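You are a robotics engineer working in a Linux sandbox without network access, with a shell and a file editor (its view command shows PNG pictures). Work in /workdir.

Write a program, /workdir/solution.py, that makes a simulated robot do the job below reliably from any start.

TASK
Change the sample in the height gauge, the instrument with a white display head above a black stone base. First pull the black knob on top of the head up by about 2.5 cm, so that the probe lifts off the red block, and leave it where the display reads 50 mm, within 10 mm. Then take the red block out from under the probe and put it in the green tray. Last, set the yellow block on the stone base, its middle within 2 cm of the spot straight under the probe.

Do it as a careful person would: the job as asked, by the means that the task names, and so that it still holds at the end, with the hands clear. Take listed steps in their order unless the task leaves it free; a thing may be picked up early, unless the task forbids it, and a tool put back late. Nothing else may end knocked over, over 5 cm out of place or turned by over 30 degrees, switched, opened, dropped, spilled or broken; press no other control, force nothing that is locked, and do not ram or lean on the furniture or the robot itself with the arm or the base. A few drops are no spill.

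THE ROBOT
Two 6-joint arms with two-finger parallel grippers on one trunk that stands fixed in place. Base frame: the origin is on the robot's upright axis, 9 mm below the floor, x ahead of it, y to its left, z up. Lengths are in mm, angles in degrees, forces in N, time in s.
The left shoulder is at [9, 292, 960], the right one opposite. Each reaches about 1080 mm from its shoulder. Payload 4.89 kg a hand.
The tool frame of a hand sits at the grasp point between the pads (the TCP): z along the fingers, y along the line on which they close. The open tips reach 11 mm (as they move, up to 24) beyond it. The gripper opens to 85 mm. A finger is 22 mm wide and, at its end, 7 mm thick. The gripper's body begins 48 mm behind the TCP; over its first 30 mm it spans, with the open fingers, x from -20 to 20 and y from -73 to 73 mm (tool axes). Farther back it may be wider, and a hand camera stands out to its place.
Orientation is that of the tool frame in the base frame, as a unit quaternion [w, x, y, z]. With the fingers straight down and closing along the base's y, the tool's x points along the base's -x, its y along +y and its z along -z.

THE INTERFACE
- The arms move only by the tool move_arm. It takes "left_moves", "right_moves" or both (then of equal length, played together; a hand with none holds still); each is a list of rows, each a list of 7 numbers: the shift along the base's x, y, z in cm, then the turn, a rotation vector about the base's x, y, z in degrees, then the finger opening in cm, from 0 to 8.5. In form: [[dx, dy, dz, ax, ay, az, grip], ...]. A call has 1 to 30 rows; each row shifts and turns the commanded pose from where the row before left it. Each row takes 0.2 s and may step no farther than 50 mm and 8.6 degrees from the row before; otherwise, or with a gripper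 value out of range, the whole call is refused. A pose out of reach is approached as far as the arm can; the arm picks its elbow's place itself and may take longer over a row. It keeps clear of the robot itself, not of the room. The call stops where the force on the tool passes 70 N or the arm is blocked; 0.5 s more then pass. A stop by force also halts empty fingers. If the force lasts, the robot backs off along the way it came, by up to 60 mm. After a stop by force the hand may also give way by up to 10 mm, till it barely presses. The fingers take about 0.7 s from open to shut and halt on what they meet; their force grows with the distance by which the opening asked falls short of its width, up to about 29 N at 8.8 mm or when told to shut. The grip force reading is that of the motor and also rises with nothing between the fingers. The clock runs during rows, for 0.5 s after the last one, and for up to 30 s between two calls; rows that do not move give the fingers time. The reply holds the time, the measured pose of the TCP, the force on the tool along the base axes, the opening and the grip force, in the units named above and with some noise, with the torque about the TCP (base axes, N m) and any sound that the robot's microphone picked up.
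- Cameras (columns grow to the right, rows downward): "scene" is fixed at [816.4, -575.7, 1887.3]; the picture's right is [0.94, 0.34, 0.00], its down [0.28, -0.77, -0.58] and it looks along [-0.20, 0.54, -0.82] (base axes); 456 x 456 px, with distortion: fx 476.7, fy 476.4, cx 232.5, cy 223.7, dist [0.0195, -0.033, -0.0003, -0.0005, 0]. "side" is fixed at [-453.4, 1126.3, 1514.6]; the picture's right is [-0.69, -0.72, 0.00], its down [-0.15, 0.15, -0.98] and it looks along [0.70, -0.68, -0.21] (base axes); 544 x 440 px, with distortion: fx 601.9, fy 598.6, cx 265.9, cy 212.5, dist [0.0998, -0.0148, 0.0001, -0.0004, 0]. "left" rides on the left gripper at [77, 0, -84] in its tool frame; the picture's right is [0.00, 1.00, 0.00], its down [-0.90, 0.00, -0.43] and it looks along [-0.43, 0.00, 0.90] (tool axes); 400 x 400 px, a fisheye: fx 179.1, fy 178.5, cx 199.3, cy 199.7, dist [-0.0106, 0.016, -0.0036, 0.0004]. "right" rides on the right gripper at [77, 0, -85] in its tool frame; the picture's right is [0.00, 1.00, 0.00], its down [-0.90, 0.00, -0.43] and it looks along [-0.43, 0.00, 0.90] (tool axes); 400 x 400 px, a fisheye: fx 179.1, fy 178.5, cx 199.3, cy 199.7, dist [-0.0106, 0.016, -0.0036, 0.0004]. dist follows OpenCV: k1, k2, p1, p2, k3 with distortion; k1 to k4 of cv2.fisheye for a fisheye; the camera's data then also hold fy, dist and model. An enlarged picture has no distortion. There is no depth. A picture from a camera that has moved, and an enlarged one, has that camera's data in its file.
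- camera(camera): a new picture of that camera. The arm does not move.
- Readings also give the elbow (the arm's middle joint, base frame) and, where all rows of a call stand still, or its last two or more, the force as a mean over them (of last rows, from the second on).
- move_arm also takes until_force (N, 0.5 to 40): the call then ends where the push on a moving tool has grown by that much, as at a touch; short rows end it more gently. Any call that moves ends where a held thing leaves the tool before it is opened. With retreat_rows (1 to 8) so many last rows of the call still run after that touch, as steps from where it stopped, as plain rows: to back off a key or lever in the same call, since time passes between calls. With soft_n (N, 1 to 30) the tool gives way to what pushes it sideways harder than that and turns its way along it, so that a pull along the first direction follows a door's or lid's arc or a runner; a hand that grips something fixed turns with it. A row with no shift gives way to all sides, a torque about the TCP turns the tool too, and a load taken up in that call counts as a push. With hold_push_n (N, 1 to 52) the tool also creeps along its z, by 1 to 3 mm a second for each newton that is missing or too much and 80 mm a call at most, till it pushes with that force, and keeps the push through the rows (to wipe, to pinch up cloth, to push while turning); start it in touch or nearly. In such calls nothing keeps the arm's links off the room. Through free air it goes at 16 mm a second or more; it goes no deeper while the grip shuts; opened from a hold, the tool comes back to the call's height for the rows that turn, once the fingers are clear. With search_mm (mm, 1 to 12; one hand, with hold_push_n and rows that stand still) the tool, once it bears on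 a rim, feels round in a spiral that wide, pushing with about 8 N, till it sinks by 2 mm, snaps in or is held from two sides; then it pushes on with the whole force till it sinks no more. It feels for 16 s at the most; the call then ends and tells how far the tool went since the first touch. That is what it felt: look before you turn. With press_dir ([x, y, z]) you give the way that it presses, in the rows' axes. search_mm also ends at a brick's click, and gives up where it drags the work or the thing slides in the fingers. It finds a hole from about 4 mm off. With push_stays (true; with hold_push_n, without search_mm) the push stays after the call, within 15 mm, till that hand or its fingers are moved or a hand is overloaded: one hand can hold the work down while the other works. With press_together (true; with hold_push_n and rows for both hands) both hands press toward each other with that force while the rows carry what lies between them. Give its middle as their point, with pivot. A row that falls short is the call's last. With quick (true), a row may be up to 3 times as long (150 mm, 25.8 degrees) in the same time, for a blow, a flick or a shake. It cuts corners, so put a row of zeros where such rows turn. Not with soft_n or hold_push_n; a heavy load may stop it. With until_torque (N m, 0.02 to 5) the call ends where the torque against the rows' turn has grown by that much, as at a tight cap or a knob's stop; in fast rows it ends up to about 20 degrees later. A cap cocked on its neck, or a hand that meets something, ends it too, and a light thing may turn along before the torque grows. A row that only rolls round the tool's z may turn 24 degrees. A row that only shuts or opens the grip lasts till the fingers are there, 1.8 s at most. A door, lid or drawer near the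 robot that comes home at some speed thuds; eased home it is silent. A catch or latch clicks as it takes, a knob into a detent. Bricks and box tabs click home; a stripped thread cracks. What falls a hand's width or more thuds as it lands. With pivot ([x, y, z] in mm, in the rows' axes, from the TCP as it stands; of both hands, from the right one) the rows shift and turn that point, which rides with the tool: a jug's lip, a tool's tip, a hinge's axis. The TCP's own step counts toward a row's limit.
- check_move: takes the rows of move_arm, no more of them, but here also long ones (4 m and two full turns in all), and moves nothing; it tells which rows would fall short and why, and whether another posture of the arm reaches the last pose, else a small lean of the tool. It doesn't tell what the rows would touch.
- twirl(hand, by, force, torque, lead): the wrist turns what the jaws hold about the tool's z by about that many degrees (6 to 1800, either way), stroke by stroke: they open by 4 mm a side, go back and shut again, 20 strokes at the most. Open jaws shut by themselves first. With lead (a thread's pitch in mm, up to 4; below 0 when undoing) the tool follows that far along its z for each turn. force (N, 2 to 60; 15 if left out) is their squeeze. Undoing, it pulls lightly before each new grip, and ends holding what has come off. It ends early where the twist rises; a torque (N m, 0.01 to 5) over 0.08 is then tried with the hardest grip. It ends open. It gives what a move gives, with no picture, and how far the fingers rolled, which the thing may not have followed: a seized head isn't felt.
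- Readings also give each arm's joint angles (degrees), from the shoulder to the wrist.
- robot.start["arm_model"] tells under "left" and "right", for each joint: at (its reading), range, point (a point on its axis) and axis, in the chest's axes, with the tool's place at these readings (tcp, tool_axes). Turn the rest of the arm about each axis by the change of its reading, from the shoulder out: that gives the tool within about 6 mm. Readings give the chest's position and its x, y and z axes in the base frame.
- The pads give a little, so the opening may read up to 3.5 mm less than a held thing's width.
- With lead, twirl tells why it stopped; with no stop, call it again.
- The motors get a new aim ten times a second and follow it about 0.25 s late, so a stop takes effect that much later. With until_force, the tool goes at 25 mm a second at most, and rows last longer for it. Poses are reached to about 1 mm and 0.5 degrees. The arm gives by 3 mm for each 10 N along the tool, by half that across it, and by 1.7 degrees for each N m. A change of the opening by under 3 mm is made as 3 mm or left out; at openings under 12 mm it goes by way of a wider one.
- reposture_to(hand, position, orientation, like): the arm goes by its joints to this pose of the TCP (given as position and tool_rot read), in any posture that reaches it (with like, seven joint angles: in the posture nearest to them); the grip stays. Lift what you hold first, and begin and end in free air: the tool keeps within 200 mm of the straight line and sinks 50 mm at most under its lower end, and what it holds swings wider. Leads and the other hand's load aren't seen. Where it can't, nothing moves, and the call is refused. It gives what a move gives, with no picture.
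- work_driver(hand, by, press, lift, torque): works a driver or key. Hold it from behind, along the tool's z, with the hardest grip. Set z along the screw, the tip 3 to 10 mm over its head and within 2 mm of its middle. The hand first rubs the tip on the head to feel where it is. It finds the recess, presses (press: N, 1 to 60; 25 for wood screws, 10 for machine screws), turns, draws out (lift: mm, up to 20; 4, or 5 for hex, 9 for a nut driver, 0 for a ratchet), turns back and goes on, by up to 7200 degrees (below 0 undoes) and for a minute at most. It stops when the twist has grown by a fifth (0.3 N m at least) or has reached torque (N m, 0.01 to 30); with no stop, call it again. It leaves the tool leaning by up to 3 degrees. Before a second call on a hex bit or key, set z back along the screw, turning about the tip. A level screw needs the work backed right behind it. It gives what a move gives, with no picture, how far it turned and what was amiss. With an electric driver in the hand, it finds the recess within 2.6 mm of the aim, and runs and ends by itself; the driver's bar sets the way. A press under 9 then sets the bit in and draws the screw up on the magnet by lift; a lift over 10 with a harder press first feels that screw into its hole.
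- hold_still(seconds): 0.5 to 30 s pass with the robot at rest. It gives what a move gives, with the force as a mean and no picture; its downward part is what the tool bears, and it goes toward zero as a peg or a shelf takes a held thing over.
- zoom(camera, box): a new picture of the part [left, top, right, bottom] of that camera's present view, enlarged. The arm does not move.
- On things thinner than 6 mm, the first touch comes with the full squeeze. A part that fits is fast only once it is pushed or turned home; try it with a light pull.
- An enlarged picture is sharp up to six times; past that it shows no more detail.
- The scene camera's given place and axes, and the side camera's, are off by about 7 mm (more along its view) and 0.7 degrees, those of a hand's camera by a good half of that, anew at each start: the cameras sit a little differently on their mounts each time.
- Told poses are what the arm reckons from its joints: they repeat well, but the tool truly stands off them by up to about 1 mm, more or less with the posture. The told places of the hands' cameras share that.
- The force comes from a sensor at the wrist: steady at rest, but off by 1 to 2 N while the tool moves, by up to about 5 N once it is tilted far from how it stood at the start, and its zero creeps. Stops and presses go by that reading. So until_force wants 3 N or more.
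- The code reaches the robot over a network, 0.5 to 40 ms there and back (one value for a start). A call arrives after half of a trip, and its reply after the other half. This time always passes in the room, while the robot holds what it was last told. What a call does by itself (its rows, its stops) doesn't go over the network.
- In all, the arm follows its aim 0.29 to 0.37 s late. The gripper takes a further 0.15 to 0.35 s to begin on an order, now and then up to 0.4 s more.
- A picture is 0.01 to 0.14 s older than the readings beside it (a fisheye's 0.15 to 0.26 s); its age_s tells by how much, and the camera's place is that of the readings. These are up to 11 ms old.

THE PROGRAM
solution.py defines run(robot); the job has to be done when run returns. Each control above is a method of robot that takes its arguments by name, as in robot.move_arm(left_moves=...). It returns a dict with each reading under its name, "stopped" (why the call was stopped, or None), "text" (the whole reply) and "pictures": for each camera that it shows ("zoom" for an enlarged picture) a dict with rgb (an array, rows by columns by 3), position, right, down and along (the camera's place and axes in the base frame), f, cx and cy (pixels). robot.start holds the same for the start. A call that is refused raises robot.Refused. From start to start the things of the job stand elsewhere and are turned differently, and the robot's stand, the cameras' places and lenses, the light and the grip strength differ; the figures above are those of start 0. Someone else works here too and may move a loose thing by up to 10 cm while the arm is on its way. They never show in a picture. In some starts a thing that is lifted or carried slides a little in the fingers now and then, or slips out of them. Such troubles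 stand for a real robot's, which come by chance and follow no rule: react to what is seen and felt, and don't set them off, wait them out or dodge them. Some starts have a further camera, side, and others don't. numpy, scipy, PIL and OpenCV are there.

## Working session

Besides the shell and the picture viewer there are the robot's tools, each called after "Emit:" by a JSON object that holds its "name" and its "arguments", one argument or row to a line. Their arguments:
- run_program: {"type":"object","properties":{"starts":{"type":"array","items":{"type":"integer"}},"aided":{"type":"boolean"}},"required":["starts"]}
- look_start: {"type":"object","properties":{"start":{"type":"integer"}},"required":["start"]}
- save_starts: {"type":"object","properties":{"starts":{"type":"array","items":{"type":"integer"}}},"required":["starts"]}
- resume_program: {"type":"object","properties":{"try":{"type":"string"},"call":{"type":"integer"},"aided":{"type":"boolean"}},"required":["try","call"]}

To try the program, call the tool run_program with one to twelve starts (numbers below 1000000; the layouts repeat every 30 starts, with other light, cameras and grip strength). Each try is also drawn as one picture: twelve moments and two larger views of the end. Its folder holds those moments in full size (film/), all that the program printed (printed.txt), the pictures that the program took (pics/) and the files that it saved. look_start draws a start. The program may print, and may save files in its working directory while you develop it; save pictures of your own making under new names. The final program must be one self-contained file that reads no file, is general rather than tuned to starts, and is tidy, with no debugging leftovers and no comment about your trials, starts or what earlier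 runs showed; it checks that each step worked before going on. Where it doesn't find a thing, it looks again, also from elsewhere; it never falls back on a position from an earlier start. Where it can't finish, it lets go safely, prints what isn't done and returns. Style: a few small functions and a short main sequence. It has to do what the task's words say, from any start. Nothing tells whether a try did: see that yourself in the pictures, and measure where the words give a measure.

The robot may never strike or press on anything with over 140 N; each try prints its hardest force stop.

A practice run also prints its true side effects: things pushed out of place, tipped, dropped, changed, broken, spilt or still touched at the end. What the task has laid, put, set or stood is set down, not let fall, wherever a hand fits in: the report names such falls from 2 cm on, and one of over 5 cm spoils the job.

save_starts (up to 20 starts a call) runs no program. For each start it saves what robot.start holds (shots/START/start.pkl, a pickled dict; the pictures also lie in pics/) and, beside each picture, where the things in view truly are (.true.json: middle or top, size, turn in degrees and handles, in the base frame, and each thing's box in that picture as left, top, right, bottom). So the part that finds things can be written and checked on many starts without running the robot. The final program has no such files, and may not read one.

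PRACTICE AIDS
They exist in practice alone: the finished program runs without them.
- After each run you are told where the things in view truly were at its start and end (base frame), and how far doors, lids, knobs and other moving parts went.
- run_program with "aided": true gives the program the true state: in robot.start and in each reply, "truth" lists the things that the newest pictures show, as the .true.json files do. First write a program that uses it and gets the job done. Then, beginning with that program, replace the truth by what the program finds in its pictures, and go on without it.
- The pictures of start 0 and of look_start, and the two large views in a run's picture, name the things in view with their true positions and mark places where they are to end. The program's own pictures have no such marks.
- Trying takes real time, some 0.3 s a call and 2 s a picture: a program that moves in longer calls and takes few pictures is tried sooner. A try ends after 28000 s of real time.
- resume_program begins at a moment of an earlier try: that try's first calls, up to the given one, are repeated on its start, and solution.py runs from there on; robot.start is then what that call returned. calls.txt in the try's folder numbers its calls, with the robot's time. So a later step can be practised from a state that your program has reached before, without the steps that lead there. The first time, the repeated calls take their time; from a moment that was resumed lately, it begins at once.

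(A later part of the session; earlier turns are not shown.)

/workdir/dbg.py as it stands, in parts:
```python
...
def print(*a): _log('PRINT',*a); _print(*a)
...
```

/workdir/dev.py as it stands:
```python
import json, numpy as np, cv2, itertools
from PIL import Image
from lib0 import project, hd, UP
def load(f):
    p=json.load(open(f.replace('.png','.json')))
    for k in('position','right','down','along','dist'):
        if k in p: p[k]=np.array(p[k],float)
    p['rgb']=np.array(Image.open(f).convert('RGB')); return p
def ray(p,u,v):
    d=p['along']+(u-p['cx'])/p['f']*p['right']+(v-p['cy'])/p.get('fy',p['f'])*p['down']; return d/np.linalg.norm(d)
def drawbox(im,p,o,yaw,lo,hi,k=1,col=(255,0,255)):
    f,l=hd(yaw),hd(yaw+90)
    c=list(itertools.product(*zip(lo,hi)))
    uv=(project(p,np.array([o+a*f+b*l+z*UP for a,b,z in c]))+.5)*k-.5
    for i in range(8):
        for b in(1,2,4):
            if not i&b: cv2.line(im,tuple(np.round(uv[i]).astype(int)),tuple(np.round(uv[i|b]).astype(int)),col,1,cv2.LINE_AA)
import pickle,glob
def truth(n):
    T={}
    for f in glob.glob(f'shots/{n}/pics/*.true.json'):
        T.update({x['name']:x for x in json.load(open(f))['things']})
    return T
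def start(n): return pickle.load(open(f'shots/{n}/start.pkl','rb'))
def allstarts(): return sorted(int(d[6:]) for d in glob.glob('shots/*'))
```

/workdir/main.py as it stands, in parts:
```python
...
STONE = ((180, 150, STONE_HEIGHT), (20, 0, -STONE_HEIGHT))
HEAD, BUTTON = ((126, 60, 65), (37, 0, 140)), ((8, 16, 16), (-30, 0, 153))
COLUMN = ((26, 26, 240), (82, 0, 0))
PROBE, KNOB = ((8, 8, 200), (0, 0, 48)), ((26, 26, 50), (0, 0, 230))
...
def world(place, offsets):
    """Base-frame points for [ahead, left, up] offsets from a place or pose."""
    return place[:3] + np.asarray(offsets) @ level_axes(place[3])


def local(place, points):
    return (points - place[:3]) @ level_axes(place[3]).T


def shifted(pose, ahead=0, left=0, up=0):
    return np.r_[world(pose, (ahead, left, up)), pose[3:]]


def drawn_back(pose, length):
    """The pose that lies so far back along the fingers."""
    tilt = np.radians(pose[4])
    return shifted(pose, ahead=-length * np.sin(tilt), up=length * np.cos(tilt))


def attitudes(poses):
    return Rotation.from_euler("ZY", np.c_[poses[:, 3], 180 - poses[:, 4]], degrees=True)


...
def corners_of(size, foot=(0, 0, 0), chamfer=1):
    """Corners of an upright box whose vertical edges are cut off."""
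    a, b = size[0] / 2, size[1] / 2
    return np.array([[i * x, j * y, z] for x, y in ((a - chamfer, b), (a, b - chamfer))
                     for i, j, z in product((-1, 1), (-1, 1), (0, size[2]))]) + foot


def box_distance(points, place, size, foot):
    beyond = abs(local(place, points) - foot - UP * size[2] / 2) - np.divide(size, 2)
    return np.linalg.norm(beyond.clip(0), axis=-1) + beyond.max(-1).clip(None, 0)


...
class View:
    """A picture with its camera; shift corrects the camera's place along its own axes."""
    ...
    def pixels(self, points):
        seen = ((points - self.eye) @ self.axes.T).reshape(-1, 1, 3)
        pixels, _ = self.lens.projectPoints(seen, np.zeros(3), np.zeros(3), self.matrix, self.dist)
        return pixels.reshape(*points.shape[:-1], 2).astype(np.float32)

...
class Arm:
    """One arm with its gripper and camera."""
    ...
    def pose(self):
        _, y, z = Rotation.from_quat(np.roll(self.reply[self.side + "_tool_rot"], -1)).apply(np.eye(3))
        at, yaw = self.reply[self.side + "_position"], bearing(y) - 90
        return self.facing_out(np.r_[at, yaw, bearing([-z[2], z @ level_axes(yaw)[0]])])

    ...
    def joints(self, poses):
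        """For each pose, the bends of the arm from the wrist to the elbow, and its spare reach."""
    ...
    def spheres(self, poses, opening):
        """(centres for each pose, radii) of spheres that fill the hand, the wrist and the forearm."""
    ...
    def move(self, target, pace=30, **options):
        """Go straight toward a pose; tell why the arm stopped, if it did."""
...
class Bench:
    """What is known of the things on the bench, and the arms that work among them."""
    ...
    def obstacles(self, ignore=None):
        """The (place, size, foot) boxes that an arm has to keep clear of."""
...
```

```bash
cd /workdir && cat > /tmp/r1.py <<'E'
import pickle,sys
sys.path.insert(0,'/workdir')
from main import *
np.set_printoptions(precision=1,suppress=True,linewidth=250)
class R: start=pickle.load(open('/workdir/shots/4/start.pkl','rb'))
b=Bench(R); arm=b.arms[0]; print(arm.base, R.start['arm_model']['left'])
b.gauge=np.array([733,290,895,3.]); b.height=860
for p in ([850.4,-14.1,941.9,-9.4,42],[1010.5,-14.7,942,-9.4,42],[1002,2.8,942,-8.8,42],[1002,2.4,892,-8.8,42],[955.8,9,943.6,-8.8,42],[955.9,10,1004,-8.8,42]):
    c,r=arm.spheres(np.array([p]),50); J,_=arm.joints(np.array([p]))
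    print(p,[j[0] for j in J])
    for n,box in zip('STONE, HEAD, BUTTON, COLUMN, PROBE, KNOB'.split(),b.obstacles()):
        d=(box_distance(c,*box)-r)[0]; print('   ',n,d.argmin(),len(d),d.min().round(1),local(b.gauge,c[0,d.argmin()]))
E
python3 /tmp/r1.py
```

```text
[ 60.  419.9 960. ] {'at': [2.08, -15.97, 0.0, 78.95, 62.96, 90.03, 2.07], 'range': [[-170.0, 170.0], [-95.0, 112.0], [0.0, 0.0], [2.0, 164.0], [-66.0, 273.0], [-170.0, 170.0], [-175.0, 175.0]], 'point': [[60.0, 420.0, 0.0], [55.0, 282.1, 0.0], [55.0, 282.1, 0.0], [-57.1, 417.2, 408.6], [291.9, 404.6, 586.7], [287.3, 277.7, 586.7], [387.2, 274.1, 486.6]], 'axis': [[0.0, 0.0, -1.0], [0.0363, 0.9993, 0.0], [0.0, 0.0, 0.0], [0.0363, 0.9993, 0.0], [-0.0363, -0.9993, 0.0], [0.9993, -0.0363, -0.0004], [0.0004, -0.0005, 1.0]], 'slides': [False, False, False, False, False, False, False], 'tcp': [387.1, 274.2, 344.6], 'tool_axes': [[-1.0, 0.0002, 0.0004], [0.0002, 1.0, 0.0005], [-0.0004, 0.0005, -1.0]]}
[850.4, -14.1, 941.9, -9.4, 42] [array([ 690.6,   12.3, 1121.7]), array([ 621.2,   41.2, 1055.8]), array([ 672.7,  165. , 1055.8]), array([ 354. ,  297.6, 1241.5])]
    STONE, 32 49 117.6 [-56.  -99.2 160.8]
    HEAD, 32 49 30.4 [-56.  -99.2 160.8]
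    BUTTON, 32 49 48.8 [-56.  -99.2 160.8]
    COLUMN, 32 49 106.8 [-56.  -99.2 160.8]
    PROBE, 32 49 63.4 [-56.  -99.2 160.8]
    KNOB 32 49 73.6 [-56.  -99.2 160.8]
[1010.5, -14.7, 942, -9.4, 42] [array([ 850.7,   11.7, 1121.8]), array([ 779.9,   35.6, 1055.4]), array([ 822.7,  162.6, 1055.4]), array([ 451.3,  287.9, 1060.3])]
    STONE, 38 49 117.2 [-46.2 -80.7 162.1]
    HEAD, 38 49 9.5 [-46.2 -80.7 162.1]
    BUTTON, 39 49 28.1 [-72.1 -70.4 162.5]
    COLUMN, 32 49 50.7 [  92.2 -108.7  160.4]
    PROBE, 38 49 42.5 [-46.2 -80.7 162.1]
    KNOB 38 49 56.4 [-46.2 -80.7 162.1]
[1002, 2.8, 942, -8.8, 42] [array([ 842. ,   27.6, 1121.8]), array([ 770.8,   50.5, 1055.4]), array([ 811.9,  178. , 1055.4]), array([ 441.4,  297.2, 1101.9])]
    STONE, 32 49 116.4 [ 81.8 -92.6 160.4]
    HEAD, 37 49 1.9 [-30.3 -76.7 173.6]
    BUTTON, 38 49 18.4 [-56.1 -66.9 176.9]
    COLUMN, 32 49 34.6 [ 81.8 -92.6 160.4]
    PROBE, 37 49 32.3 [-30.3 -76.7 173.6]
    KNOB 37 49 41.8 [-30.3 -76.7 173.6]
[1002, 2.4, 892, -8.8, 42] [array([ 842. ,   27.2, 1071.8]), array([ 770.8,   50.1, 1005.4]), array([ 811.9,  177.6, 1005.4]), array([ 446.6,  295.3, 1085.1])]
    STONE, 32 49 66.8 [ 81.9 -93.  110.4]
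    HEAD, 38 49 2.3 [-54.2 -67.9 138.6]
    BUTTON, 38 49 19.8 [-54.2 -67.9 138.6]
    COLUMN, 32 49 35.0 [ 81.9 -93.  110.4]
    PROBE, 37 49 32.6 [-28.8 -77.6 133. ]
    KNOB 38 49 69.3 [-54.2 -67.9 138.6]
[955.8, 9, 943.6, -8.8, 42] [array([ 795.8,   33.8, 1123.4]), array([ 724.8,   57.4, 1057.1]), array([ 767.1,  184.5, 1057.1]), array([ 410.8,  303.1, 1169.5])]
    STONE, 32 49 117.3 [ 37.7 -83.8 162.1]
    HEAD, 36 49 6.9 [-45.8 -77.9 186. ]
    BUTTON, 36 49 27.9 [-45.8 -77.9 186. ]
    COLUMN, 32 49 32.4 [ 37.7 -83.8 162.1]
    PROBE, 36 49 39.9 [-45.8 -77.9 186. ]
    KNOB 36 49 40.0 [-45.8 -77.9 186. ]
[955.9, 10, 1004, -8.8, 42] [array([ 795.9,   34.8, 1183.8]), array([ 724.9,   58.3, 1117.4]), array([ 767.1,  185.5, 1117.4]), array([ 400.9,  306.9, 1187.2])]
    STONE, 32 49 177.6 [ 37.6 -82.9 222.4]
    HEAD, 32 49 10.7 [ 37.6 -82.9 222.4]
    BUTTON, 36 49 52.6 [-47.9 -76.3 237.3]
    COLUMN, 32 49 31.6 [ 37.6 -82.9 222.4]
    PROBE, 35 49 39.3 [-22.4 -86.2 232.3]
    KNOB 36 49 27.3 [-47.9 -76.3 237.3]
```

View /workdir/runs/012_start4/film/07_104s.png

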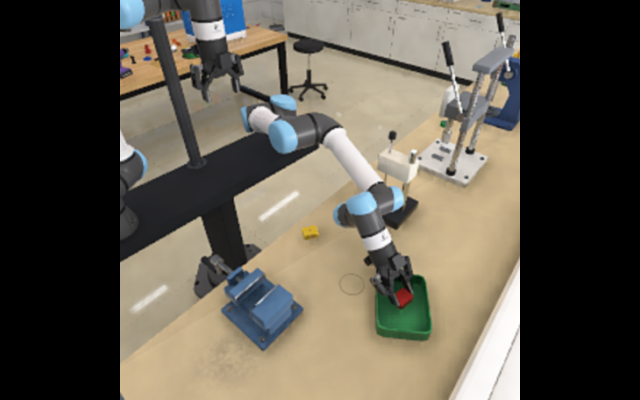

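```bash
cd /workdir && python3 - <<'E'
import cv2,numpy as np,pickle
a=cv2.imread('runs/012_start4/film/10_158s.png')[90:260,300:450]
a=cv2.resize(a,None,fx=5,fy=5,interpolation=cv2.INTER_CUBIC)
P=pickle.load(open('runs/012_start4/views.pkl','rb'))
ims=[cv2.resize(p['pic']['rgb'][...,::-1],(850,850),interpolation=cv2.INTER_CUBIC) for p in P if p['n'] in(68,)]
cv2.imwrite('/tmp/o.png',np.hstack([a]+ims))
E
grep -h -B1 -A3 "plan_stone" runs/01[12]*/log.txt | grep -A0 " 5r  \| 6r  " | cut -c1-150
```

```text
#107 t=138.7 right 5r  [844.9, 160.2, 915.1] F [0.6, -0.3, -1.4] o 49.9 elb 43.2  
--
#105 t=150.6 right 5r  [874.4, -29.3, 919.8] F [-1.8, -0.9, 0.3] o 40.0 elb 65.8  
--
#91 t=127.4 right 5r  [835.6, 100.5, 929.0] F [2.0, 1.2, -1.9] o 40.0 elb 58.9  
--
#116 t=157.5 left 5r  [673.3, 283.8, 929.6] F [0.5, 0.9, 0.6] o 50.0 elb 122.9  
--
#117 t=159.1 left 5r  [726.1, 288.5, 921.4] F [0.5, 1.1, 0.5] o 50.0 elb 115.0  
--
#121 t=173.4 left 5r  [766.6, 349.0, 922.8] F [-0.7, 1.8, 0.2] o 40.0 elb 111.2  
--
#93 t=128.6 right 5r  [1020.4, -304.3, 920.5] F [-1.4, 3.8, 1.4] o 40.0 elb 33.9  
--
#154 t=147.4 right 5r  [851.3, -6.3, 987.0] F [-0.7, 0.0, 0.4] o 71.9 elb 72.5  
--
#171 t=171.1 right 5r  [778.8, 205.5, 923.8] F [-0.6, 0.3, -0.4] o 49.9 elb 49.9  
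--
#94 t=132.7 right 6r  [584.0, -611.7, 919.4] F [0.0, 0.1, -0.8] o 50.0 elb 133.3  
--
#99 t=140.7 right 6r  [894.6, -82.5, 936.0] F [-0.3, 2.9, -2.2] o 49.9 elb 67.4  
--
#113 t=162.4 right 6r  [74.2, -788.9, 972.6] F [-1.5, 0.7, 0.8] o 72.0 elb 150.7  
--
#161 t=224.9 right 5r  [38.0, -791.2, 957.8] F [-2.5, 1.1, 2.2] o 72.3 elb 159.1  ["right hand out of reach, approached as far as the arm can: row 1 (
--
#170 t=234.5 right 6r  [38.0, -791.2, 957.8] F [-2.5, 1.0, 2.7] o 72.3 elb 159.1  ["right hand out of reach, approached as far as the arm can: row 1 (
--
#179 t=244.2 right 5r  [38.0, -791.2, 957.8] F [-2.6, 1.2, 2.6] o 72.3 elb 159.1  ["right hand out of reach, approached as far as the arm can: row 1 (
--
#185 t=250.7 right 6r  [38.0, -791.2, 957.8] F [-2.3, 0.8, 2.2] o 72.3 elb 159.1  ["right hand out of reach, approached as far as the arm can: row 1 (
--
#96 t=134.4 right 6r  [808.8, -267.7, 925.4] F [-1.5, 0.4, 2.0] o 49.9 elb 84.6  
--
#101 t=139.1 left 5r  [719.4, -33.8, 990.6] F [1.0, 0.3, 1.1] o 72.3 elb 91.9  
--
#112 t=159.3 left 5r  [721.4, 288.6, 936.4] F [-10.0, 0.2, 3.4] o 49.9 elb 116.4  
--
#116 t=164.6 left 6r  [722.4, 290.1, 936.2] F [-5.9, 2.0, 3.2] o 49.9 elb 116.1  
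```

View /tmp/o.png

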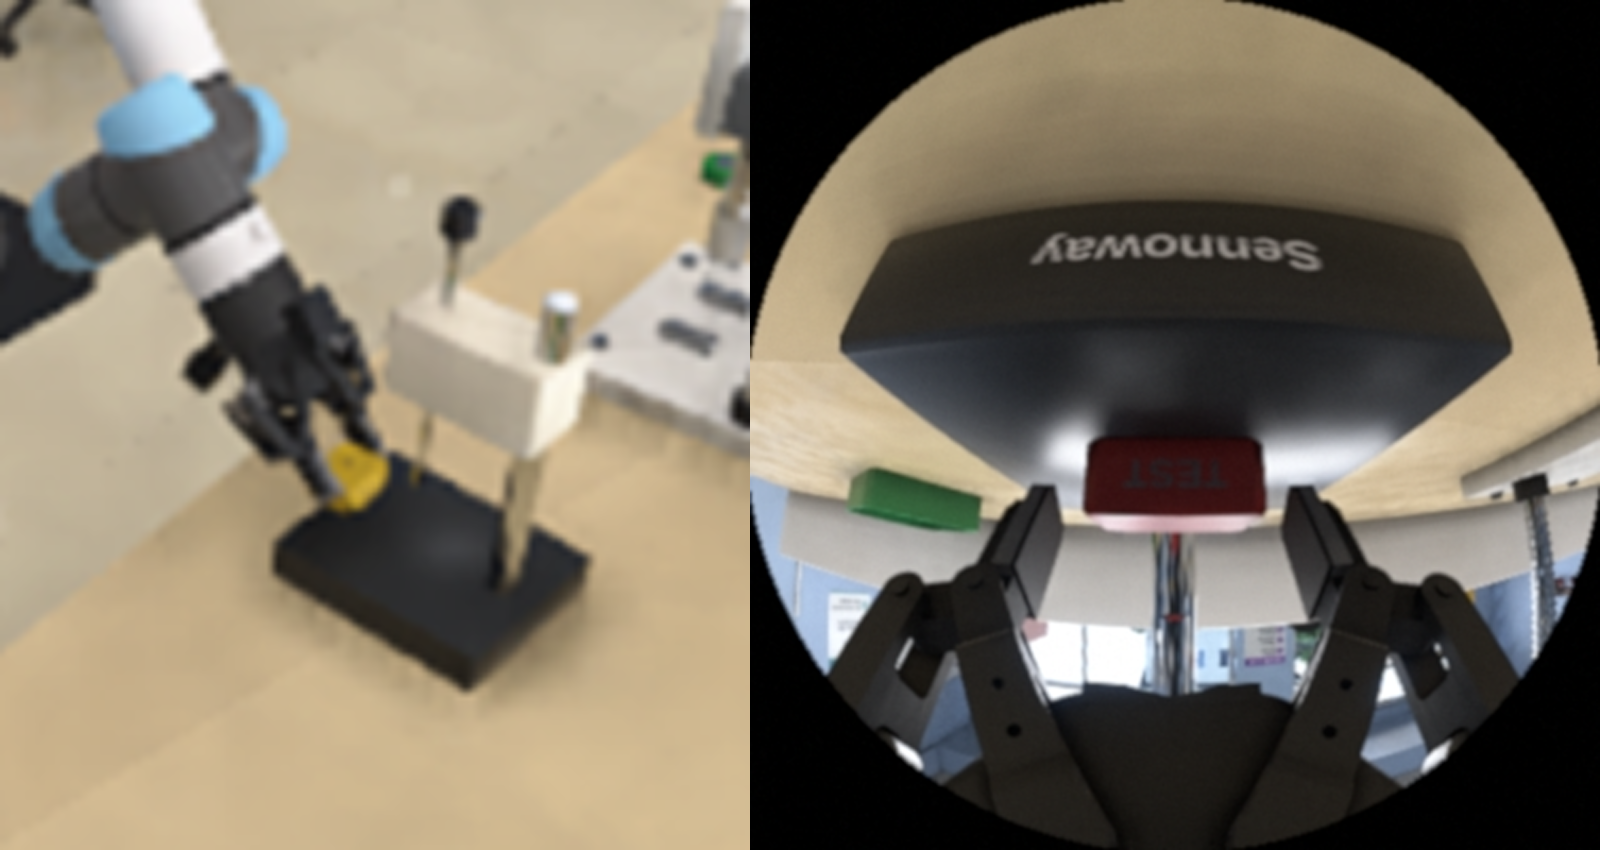

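```bash
cd /workdir && cat main.py > solution.py && cat >> solution.py <<'E'

def run(robot):
    np.set_printoptions(precision=1, suppress=True, linewidth=200)
    robot.start.setdefault("arm_model",{"left":{"point":[[60,420,0]]}}); robot.start.setdefault("chest position",[0,0,960])
    arm=Arm(robot,"left"); arm.grip=0
    def g():
        r=robot.camera(camera="scene"); t=[t for t in r['truth'] if t['name']=='height gauge anvil'][0]
        return np.r_[t['top'],t['yaw']+90]
    for left,up,tilt in ((0,39,42),(-9,39,42),(0,30,42),(0,39,48)):
        G=g(); p=np.r_[G,tilt]
        arm.move(shifted(p,-35,left,up),pace=10)
        s=arm.move(shifted(p,15,left,up),pace=1.5,until_force=3)
        print(left,up,tilt,'G',G,'stop',bool(s),local(G,arm.pose[:3]),arm.reply['left_ft_force'],arm.reply['left_moment'])
        if s:
            arm.move(shifted(arm.pose,1.5),pace=1); r=robot.hold_still(seconds=.5); print('   F',r['left_ft_force'],r['left_moment']); robot.camera(camera='left'); robot.zoom(camera='scene',box=[170,130,330,290])
        arm.move(shifted(p,-35,left,up),pace=10); r=robot.hold_still(seconds=.5); print('   F0',r['left_ft_force'],r['left_moment'])
E
```

```text
(no output)
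```

Emit:
{"name": "resume_program", "arguments": {
  "try": "012_start4",
  "call": 111,
  "aided": true
}}

```text
start 4: the program ran to its end; ended at 201 s after 36 calls; force stops 0; side effects: drill block is still touched; picture: runs/013_start4/film.png
truly, at the start (base frame, mm): height gauge probe middle [733.0, 290.0, 1073.0], slid to 46.4 (shut 0.0, open 70.0); test block middle [733.0, 290.0, 906.0], turned -87.0 degrees; finished parts tray middle [1020.0, -18.0, 880.0], turned 127.0 degrees; marked drilling block middle [644.0, 5.0, 871.0], turned 59.0 degrees; height gauge anvil top [733.0, 290.0, 895.0], turned -87.0 degrees; height gauge zero button middle [705.0, 289.0, 1056.0], slid to -0.0 (shut 0.0, open 3.0)
truly, at the end (base frame, mm): height gauge probe middle [727.0, 298.0, 1099.0], slid to 20.7 (shut 0.0, open 70.0); test block middle [1011.0, 1.0, 875.0], turned -99.0 degrees; finished parts tray middle [1020.0, -18.0, 880.0], turned 127.0 degrees; marked drilling block middle [702.0, 298.0, 918.0], turned 90.0 degrees; height gauge anvil top [727.0, 298.0, 895.0], turned -90.0 degrees; height gauge middle [747.0, 298.0, 997.0], turned -90.0 degrees; height gauge zero button middle [699.0, 298.0, 1056.0], slid to -0.0 (shut 0.0, open 3.0); test bars drawer middle [736.0, 353.0, 722.0], slid to 0.0 (shut 0.0, open 340.0); test bar middle [639.0, 525.0, 863.0], turned -7.0 degrees; bend tester ram middle [744.0, 714.0, 1028.0], slid to -0.0 (shut 0.0, open 50.0); bend tester zero button middle [701.0, 711.0, 1105.0], slid to -0.0 (shut 0.0, open 3.0)
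truly, parts that move: height gauge probe slides from 0 (shut) to 70 (open) mm: 46.4 at the start, 20.3 to 46.5 on the way, 20.7 at the end; height gauge zero button slides from 0 (shut) to 3 (open) mm: -0 at the start, -0 to -0 on the way, -0 at the end; bend tester lever turns from 0 (shut) to 70 (open) degrees: -0 at the start, -0 to -0 on the way, -0 at the end; test bars drawer slides from 0 (shut) to 340 (open) mm: 0 at the start, 0 to 0 on the way, 0 at the end; bend tester zero button slides from 0 (shut) to 3 (open) mm: -0 at the start, -0 to -0 on the way, -0 at the end; bend tester ram slides from 0 (shut) to 50 (open) mm: -0 at the start, -0 to -0 on the way, -0 at the end; bench vice jaw slides from 0 (shut) to 45 (open) mm: 0 at the start, 0 to 0 on the way, 0 at the end; nozzles drawer slides from 0 (shut) to 340 (open) mm: 0 at the start, 0 to 0 on the way, 0 at the end
0 39 42 G [726. 298. 895.   0.] stop True [-7.4 -1.  39.5] [-0.6, 1.8, 1.6] [-0.19, 0.17, -0.15]
   F [-0.5, 1.7, 2.2] [-0.19, 0.19, -0.15]
   F0 [1.9, 1.5, 1.6] [-0.15, 0.41, -0.11]
-9 39 42 G [727. 298. 895.   0.] stop True [-8.8 -9.6 38.8] [1.0, 1.9, 1.9] [-0.21, 0.36, -0.14]
   F [-1.7, 0.7, 1.2] [-0.1, 0.05, -0.16]
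   F0 [1.8, 1.5, 1.5] [-0.16, 0.42, -0.09]
0 30 42 G [727. 298. 895.   0.] stop True [-1.1  0.1 29.2] [0.3, 1.9, 0.6] [-0.2, 0.24, -0.13]
   F [-2.8, 2.2, -1.0] [-0.18, -0.11, -0.19]
   F0 [1.3, 1.4, 1.3] [-0.15, 0.32, -0.1]
0 39 48 G [727. 298. 895.   0.] stop True [ 4.8 -0.2 37.9] [0.3, 2.0, -0.1] [-0.17, 0.21, -0.13]
   F [-2.9, 1.8, 0.6] [-0.17, -0.05, -0.2]
   F0 [1.0, 1.2, 1.9] [-0.11, 0.37, -0.08]
```

```bash
cd /workdir && cat mc.py; grep -m2 -B6 "out of reach" runs/012_start18/log.txt | cut -c1-420; echo; grep -m1 -B8 "out of reach" runs/012_start20/log.txt | cut -c1-420; grep -h "~ test" -B1 runs/01[012]*/log.txt | grep -A1 "o 7[0-9]\.\|o 8[0-9]\.\|o 6[0-9]\." | grep -v "^--" | cut -c1-130 | head -60
```

```text
from dev import start,truth,allstarts
from main import *
from multiprocessing import Pool
import time,sys
cv2.setNumThreads(1)
np.set_printoptions(precision=0,suppress=True,linewidth=200)
class R: pass
def mk(n):
    T=truth(n); r=R(); r.start=start(n); b=Bench(r)
    a=T['height gauge anvil']; b.gauge=np.r_[a['top'],a['yaw']+90]; b.height=b.gauge[2]-35
    for c,(nm,off,sz) in {'green':('finished parts tray',0,TRAY),'red':('test block',90,BLOCK),'yellow':('marked drilling block',90,BLOCK)}.items():
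        t=T[nm]; b.things[c]=Thing(np.r_[t['centre'][:2],t['foot_top_z'][0],t['yaw']+off],sz)
    b.first_places=[t.place for t in b.things.values()]
    b.vice=find_vice([View(r.start['pictures'][c]) for c in('scene','left','right')],b.gauge)
    return b
def free(b,c,pl):
    sz=b.things[c].size; pts=world(pl,[(x*sz[0]/2,y*sz[1]/2,10) for x in np.linspace(-1,1,9) for y in np.linspace(-1,1,9)])
    if c=='red' and not all(is_over(p,b.gauge,*STONE) for p in pts): return False
    if c=='yellow' and is_over(pl,*b.things['green']): return False
    if local(b.gauge,pts)[:,0].min()<-170: return False
    return min(box_distance(pts,*x).min() for x in b.obstacles(c))>3
def one(n):
    rng=np.random.default_rng(n); out=[]
    for c in sys.argv[2:]:
        for k in range(int(sys.argv[1])):
            b=mk(n) if k==0 else b; 
            if k==0: orig=dict(b.things)
            b.things=dict(orig); t=b.things[c]
            for _ in range(200):
                a=rng.uniform(0,7); pl=t.place+np.r_[np.array([np.cos(a),np.sin(a)])*rng.uniform(35,100),0,0]
                if free(b,c,pl): break
            else: continue
            b.things[c]=Thing(pl,t.size)
            if c=='green': P=[(plan_tray(b,arm),plan_grasp(b,arm,'red')) for arm in b.arms]
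            else: P=[(plan_grasp(b,arm,c),(plan_tray if c=='red' else plan_stone)(b,arm)) for arm in b.arms]
            g,d=max(P,key=lambda p:p[0].merit+max(p[1].merit,-100))
            out.append((n,c,local(b.gauge,pl[:3])[:2],[(round(p[0].merit),round(p[1].merit)) for p in P],min(g.merit,d.merit),None if g.pose is None else g.pose[4],None if g.pose is None else round(wrap(g.pose[3]-pl[3],90))))
    return out
if __name__=='__main__':
    t=time.time(); Rr=sum(Pool(2).map(one,range(30)),[])
    from collections import Counter
    for c in sys.argv[2:]:
        X=[r for r in Rr if r[1]==c]; print(c,len(X),'tilts',dict(Counter(str(r[5]) for r in X)),'skews',dict(Counter(abs(r[6] or 0) for r in X)) if c!='green' else '')
        for r in X:
            if r[4]<-500: print('  ',*r[:4])
    print(time.time()-t)
  plan_stone left -1000 None 0.0s
  plan_grasp right 14.1 [ -31.  -772.7  870.   -53.5   42. ] 0.3s
  plan_stone right 16.0 [ 205.2 -894.   905.   -85.    42. ] 0.1s
  plan_grasp right 14.1 [ -31.  -772.7  870.   -53.5   42. ] 0.3s
  plan_block_view right 17.0 [ -13.5 -796.3  973.   -53.5   42. ] 0.3s
#133 t=193.0 right 3r  [73.6, -788.2, 947.5] F [-2.5, 0.8, 2.4] o 72.3 elb 145.7  
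#134 t=195.4 right 20r  [38.0, -791.0, 957.9] F [-2.3, 1.6, 2.6] o 72.3 elb 159.1  ["right hand out of reach, approached as far as the arm can: row 9 (row 9: the arm would meet the robot's body; short by 4.0 mm and 4.0 degrees)"]
--
  plan_grasp left -1000 None 0.1s
  plan_stone left -1000 None 0.0s
  plan_grasp right 14.6 [   3.9 -744.3  870.   -61.    42. ] 0.3s
  plan_stone right 16.0 [ 205.2 -894.   905.   -85.    42. ] 0.1s
  plan_grasp right 14.6 [   3.9 -744.3  870.   -61.    42. ] 0.3s
  plan_block_view right 17.0 [  18.2 -770.   973.   -61.    42. ] 0.3s
#137 t=198.7 right 10r  [38.0, -791.2, 957.8] F [-2.5, 1.4, 2.0] o 72.3 elb 159.1  ["right hand out of reach, approached as far as the arm can: row 1 (row 1: the arm would meet the robot's body; short by 3.0 mm and 5.0 degrees)"]

  plan_grasp left 14.6 [435.9 586.9 888.6  12.   42. ] 0.3s
  plan_block_view left 17.0 [464.6 593.  991.6  12.   42. ] 0.3s
#92 t=122.3 left 1r  [464.4, 593.4, 992.3] F [-1.4, 0.6, -0.8] o 72.9 elb 147.8  
#94 camera left
  spot green False 0.0s
  spot yellow True [445.1 589.  861.6 103.1] (40, 50, 22) ERR [1.1 1.  2.6 0.1] 0.7s
  plan_grasp left 14.7 [436.  586.8 888.6  13.1  42. ] 0.3s
#95 t=126.7 left 7r  [464.4, 593.1, 992.4] F [-1.5, 0.5, -0.6] o 62.0 elb 147.8  
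#96 t=128.0 left 3r  [410.4, 581.5, 944.9] F [-1.7, 0.5, -0.1] o 62.0 elb 158.8  ["left hand out of reach, approached as far as the arm can: row 3 (row 3: the arm would meet the robot's body; short by 18.0 mm and 0.0 degrees)"]
#73 t=98.2 left 7r  [745.7, -87.0, 881.3] F [0.2, -0.9, 1.0] o 72.0 elb 81.1  
   ~ test [749.0, -96.0, 867.0] -157.0 [856.0, 878.0]
#159 t=259.3 right 7r  [764.8, -8.5, 893.8] F [-0.1, 1.2, 1.5] o 71.7 elb 92.1  
   ~ test [772.0, -4.0, 871.0] -61.0 [860.0, 882.0]
#69 t=97.3 right 7r  [904.1, -214.7, 886.5] F [-0.3, 0.6, 1.8] o 72.0 elb 77.5  
   ~ test [908.0, -210.0, 871.0] -46.0 [860.0, 882.0]
#60 t=74.9 right 4r  [835.7, -24.9, 952.9] F [-1.3, -1.0, 0.1] o 72.4 elb 72.1  
   ~ test [877.0, -1.0, 892.0] -98.0 [881.0, 903.0]
#61 t=77.8 right 3r {'until_force': 8} [865.5, -28.7, 921.2] F [0.6, -1.1, 3.2] o 72.4 elb 68.2 stopped in row 3 (right hand): the
   ~ test [880.0, -1.0, 892.0] -99.0 [881.0, 903.0]
#62 t=79.9 right 7r  [864.4, -28.8, 921.8] F [0.1, -1.7, 4.8] o 72.4 elb 67.9  
   ~ test [879.0, -1.0, 891.0] -99.0 [880.0, 902.0]
#63 t=81.8 right 6r  [817.8, -23.1, 971.3] F [-0.3, -1.3, 0.0] o 72.4 elb 74.5  
   ~ test [876.0, -1.0, 892.0] -99.0 [881.0, 903.0]
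#61 t=80.1 right 7r  [684.9, 218.8, 967.1] F [0.0, 1.6, 0.9] o 72.3 elb 61.7  
   ~ test [749.0, 309.0, 906.0] -88.0 [895.0, 917.0]
#62 t=81.2 right 2r  [683.1, 288.0, 966.3] F [0.1, 1.2, 0.8] o 72.3 elb 44.4  
   ~ test [766.0, 327.0, 906.0] -89.0 [895.0, 917.0]
#90 t=128.0 left 7r  [995.4, 4.7, 884.3] F [-0.3, 1.5, 1.1] o 62.0 elb 23.2  
   ~ test [1004.0, 5.0, 864.0] -174.0 [853.0, 875.0]
#146 t=139.6 right 7r  [1045.7, -82.9, 881.5] F [-0.2, 0.1, 0.7] o 71.9 elb 22.2  
   ~ test [1058.0, -81.0, 865.0] -87.0 [854.0, 876.0]
#75 t=105.2 right 7r  [538.8, -1018.2, 876.5] F [0.7, 0.6, 0.2] o 72.7 elb 93.8  
   ~ test [550.0, -1019.0, 861.0] -96.0 [850.0, 872.0]
#64 t=78.2 right 4r  [831.3, 131.7, 939.6] F [-1.0, 0.5, 1.0] o 72.3 elb 47.9  
   ~ test [914.0, 158.0, 887.0] -97.0 [876.0, 898.0]
#65 t=81.3 right 2r {'until_force': 8} [871.1, 129.2, 895.8] F [-1.1, 0.7, 1.2] o 72.3 elb 38.8  
   ~ test [917.0, 160.0, 887.0] -97.0 [876.0, 898.0]
#75 t=102.3 right 7r  [994.4, -329.2, 897.8] F [0.4, 1.2, -2.9] o 72.0 elb 49.9  
   ~ test [1003.0, -337.0, 875.0] -130.0 [864.0, 886.0]
#63 t=75.8 left 4r  [874.0, 210.8, 954.0] F [-1.1, -0.8, -2.3] o 72.4 elb 84.0  
   ~ test [954.0, 249.0, 902.0] -89.0 [891.0, 913.0]
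#64 t=78.9 left 2r {'until_force': 8} [913.1, 211.3, 909.9] F [-1.6, -0.5, -0.8] o 72.4 elb 77.2  
   ~ test [958.0, 252.0, 902.0] -89.0 [891.0, 913.0]
#79 t=106.4 left 7r  [795.5, 666.6, 892.4] F [-0.8, 0.4, 2.0] o 72.9 elb 83.5  
   ~ test [797.0, 674.0, 874.0] -11.0 [863.0, 885.0]
```

```bash
cd /workdir && ls runs/013_start4/pics | tail -30 | tr '\n' ' '; python3 - <<'E'
import pickle
from main import *
P=pickle.load(open('runs/012_start4/views.pkl','rb'))
ims=[]
for p in P:
    if p['n'] in (34,26):
        v=View(p['pic'],p['shift']); a=p['T']['height gauge anvil']; g=np.r_[a['top'],a['yaw']+90]
        allp=v.pixels(world(g,np.r_[corners_of(*HEAD),corners_of(*STONE)]))
        lo=(allp.min(0)-15).astype(int).clip(0); hi=(allp.max(0)+15).astype(int); s=800/(hi-lo)[1]
        im=p['pic']['rgb'][lo[1]:hi[1],lo[0]:hi[0],::-1]; s=800/im.shape[0]
        im=cv2.resize(im,None,fx=s,fy=s,interpolation=cv2.INTER_CUBIC)
        for box in(HEAD,BUTTON,STONE):
            for q in v.pixels(world(g,corners_of(*box))): cv2.circle(im,tuple(((q-lo+.5)*s).astype(int).tolist()),2,(0,0,255),-1)
        ims.append(im)
cv2.imwrite('/tmp/o.png',np.hstack(ims))
E
```

```text
137_scene.json 137_scene.png 142_left.json 142_left.png 143_zoom.json 143_zoom.png 147_scene.json 147_scene.png 152_left.json 152_left.png 153_zoom.json 153_zoom.png 157_scene.json 157_scene.png 162_left.json 162_left.png 163_zoom.json 163_zoom.png 167_scene.json 167_scene.png 172_left.json 172_left.png 173_zoom.json 173_zoom.png 
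```

View /tmp/o.png

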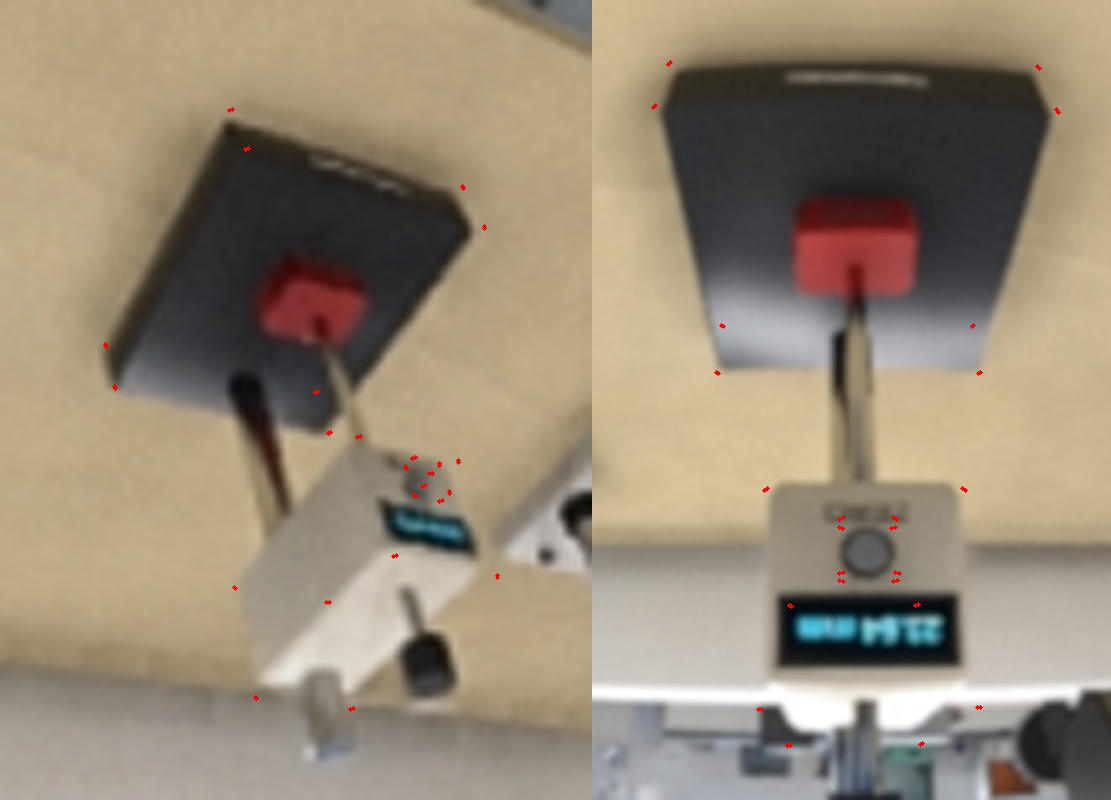

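```bash
cd /workdir && python3 - <<'E'
import cv2,numpy as np
ims=[cv2.imread(f'runs/013_start4/pics/{n}.png') for n in('163_zoom','162_left')]
cv2.imwrite('/tmp/o.png',np.hstack([cv2.resize(i,(760,760),interpolation=cv2.INTER_CUBIC) for i in ims]))
E
```

```text
(no output)
```

View /tmp/o.png

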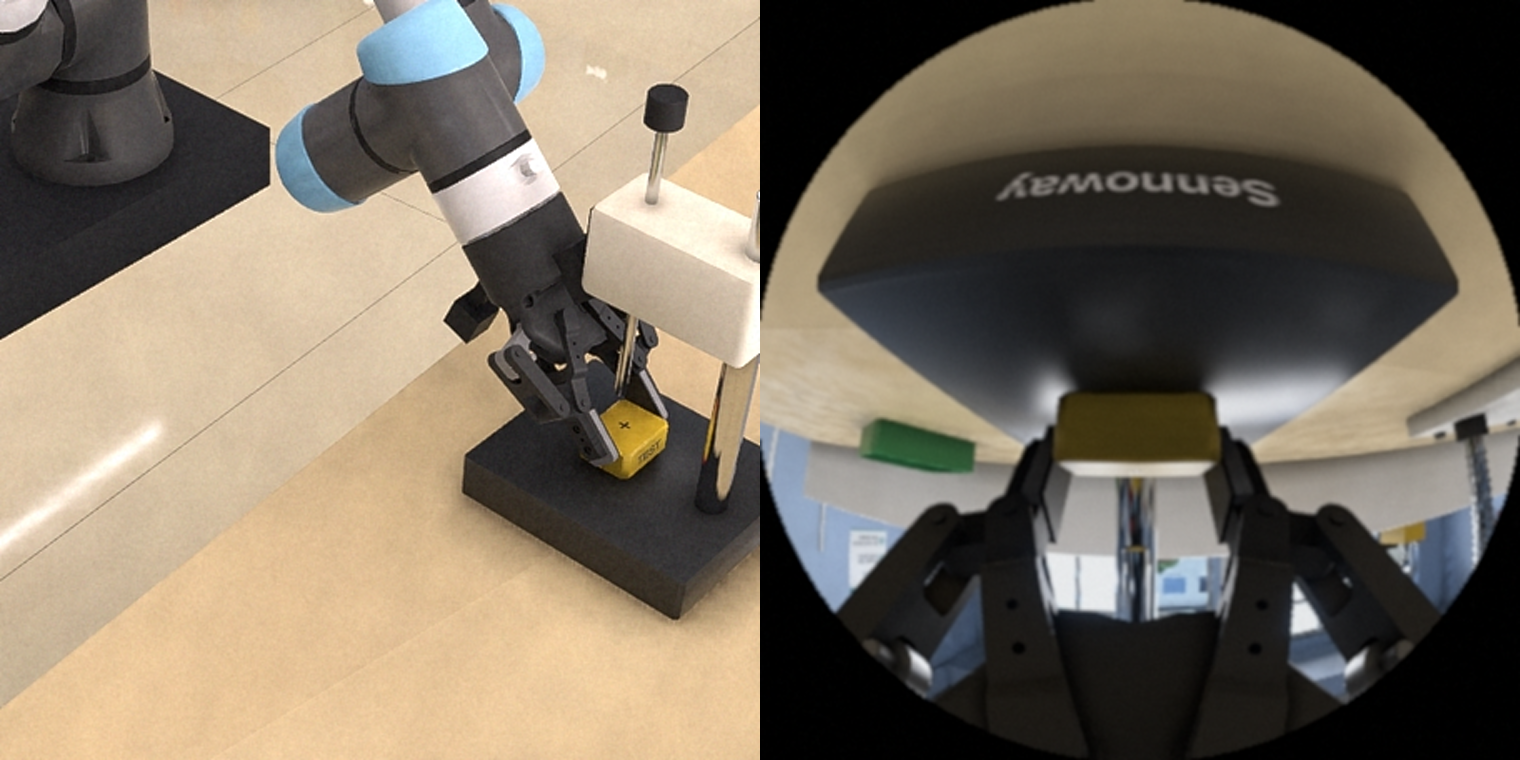

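```bash
cd /workdir && cat main.py > solution.py && cat >> solution.py <<'E'

def run(robot):
    import pickle
    robot.start.setdefault("arm_model",{"left":{"point":[[60,420,0]]}}); robot.start.setdefault("chest position",[0,0,960])
    arm=Arm(robot,"left"); arm.grip=0
    arm.move(shifted(arm.pose,-80,-60,120))
    v=View(robot.camera(camera="scene")["pictures"]["scene"]); out=[]
    for yaw,tilt in((20,42),(0,0),(-60,60)):
        arm.move(np.r_[arm.pose[:3],yaw,tilt]); arm.reply=robot.hold_still(seconds=.5)
        m=v.pixels(drawn_back(arm.pose,110)[:3]); out.append((arm.pose,robot.zoom(camera="scene",box=np.r_[m-70,m+70].round().astype(int).tolist())["pictures"]["zoom"]))
    pickle.dump(out,open('z.pkl','wb'))
E
```

```text
(no output)
```

Emit:
{"name": "resume_program", "arguments": {
  "try": "012_start4",
  "call": 111,
  "aided": true
}}

```text
start 4: the program ran to its end; ended at 170 s after 11 calls; force stops 0; side effects: drill block tipped; picture: runs/014_start4/film.png
truly, at the start (base frame, mm): height gauge probe middle [733.0, 290.0, 1073.0], slid to 46.4 (shut 0.0, open 70.0); test block middle [733.0, 290.0, 906.0], turned -87.0 degrees; finished parts tray middle [1020.0, -18.0, 880.0], turned 127.0 degrees; marked drilling block middle [644.0, 5.0, 871.0], turned 59.0 degrees; height gauge anvil top [733.0, 290.0, 895.0], turned -87.0 degrees; height gauge zero button middle [705.0, 289.0, 1056.0], slid to -0.0 (shut 0.0, open 3.0)
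truly, at the end (base frame, mm): height gauge probe middle [726.0, 298.0, 1099.0], slid to 20.4 (shut 0.0, open 70.0); test block middle [1011.0, 1.0, 875.0], turned -99.0 degrees; finished parts tray middle [1020.0, -18.0, 880.0], turned 127.0 degrees; marked drilling block middle [688.0, 31.0, 880.0], turned 23.0 degrees; height gauge anvil top [726.0, 298.0, 895.0], turned -90.0 degrees; height gauge middle [746.0, 298.0, 997.0], turned -90.0 degrees; bench vice jaw middle [706.0, -290.0, 941.0], slid to 0.0 (shut 0.0, open 45.0); bench vice handle middle [554.0, -299.0, 904.0], turned to 0.0 degrees (shut 0.0, open 360.0)
truly, parts that move: height gauge probe slides from 0 (shut) to 70 (open) mm: 46.4 at the start, 20.4 to 46.4 on the way, 20.4 at the end; height gauge zero button slides from 0 (shut) to 3 (open) mm: -0 at the start, -0 to -0 on the way, -0 at the end; test bars drawer slides from 0 (shut) to 340 (open) mm: 0 at the start, 0 to 0 on the way, 0 at the end; bench vice jaw slides from 0 (shut) to 45 (open) mm: 0 at the start, 0 to 0 on the way, 0 at the end; bench vice handle turns from 0 (shut) to 360 (open) degrees: 0 at the start, 0 to 0 on the way, 0 at the end
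```

```bash
cd /workdir && cat > /tmp/z.py <<'E'
import pickle,sys
sys.path.insert(0,'/workdir')
from main import *
ims=[]
for pose,pic in pickle.load(open('runs/014_start4/z.pkl','rb')):
    v=View(pic); s=600/pic['rgb'].shape[0]
    im=cv2.resize((255*(pic['rgb'][...,::-1]/255.)**.6).astype(np.uint8),None,fx=s,fy=s,interpolation=cv2.INTER_CUBIC)
    R=attitudes(pose[None])[0]
    for x,z in product((-55,-37.5,0,37.5,77),(0,-48,-80,-100,-120,-142)):
        q=v.pixels(pose[:3]+R.apply([x,0,z])); cv2.circle(im,tuple(((q+.5)*s).astype(int).tolist()),2,(0,0,255),-1)
    ims.append(im)
cv2.imwrite('/tmp/o.png',np.hstack(ims))
E
python3 /tmp/z.py
```

```text
(no output)
```

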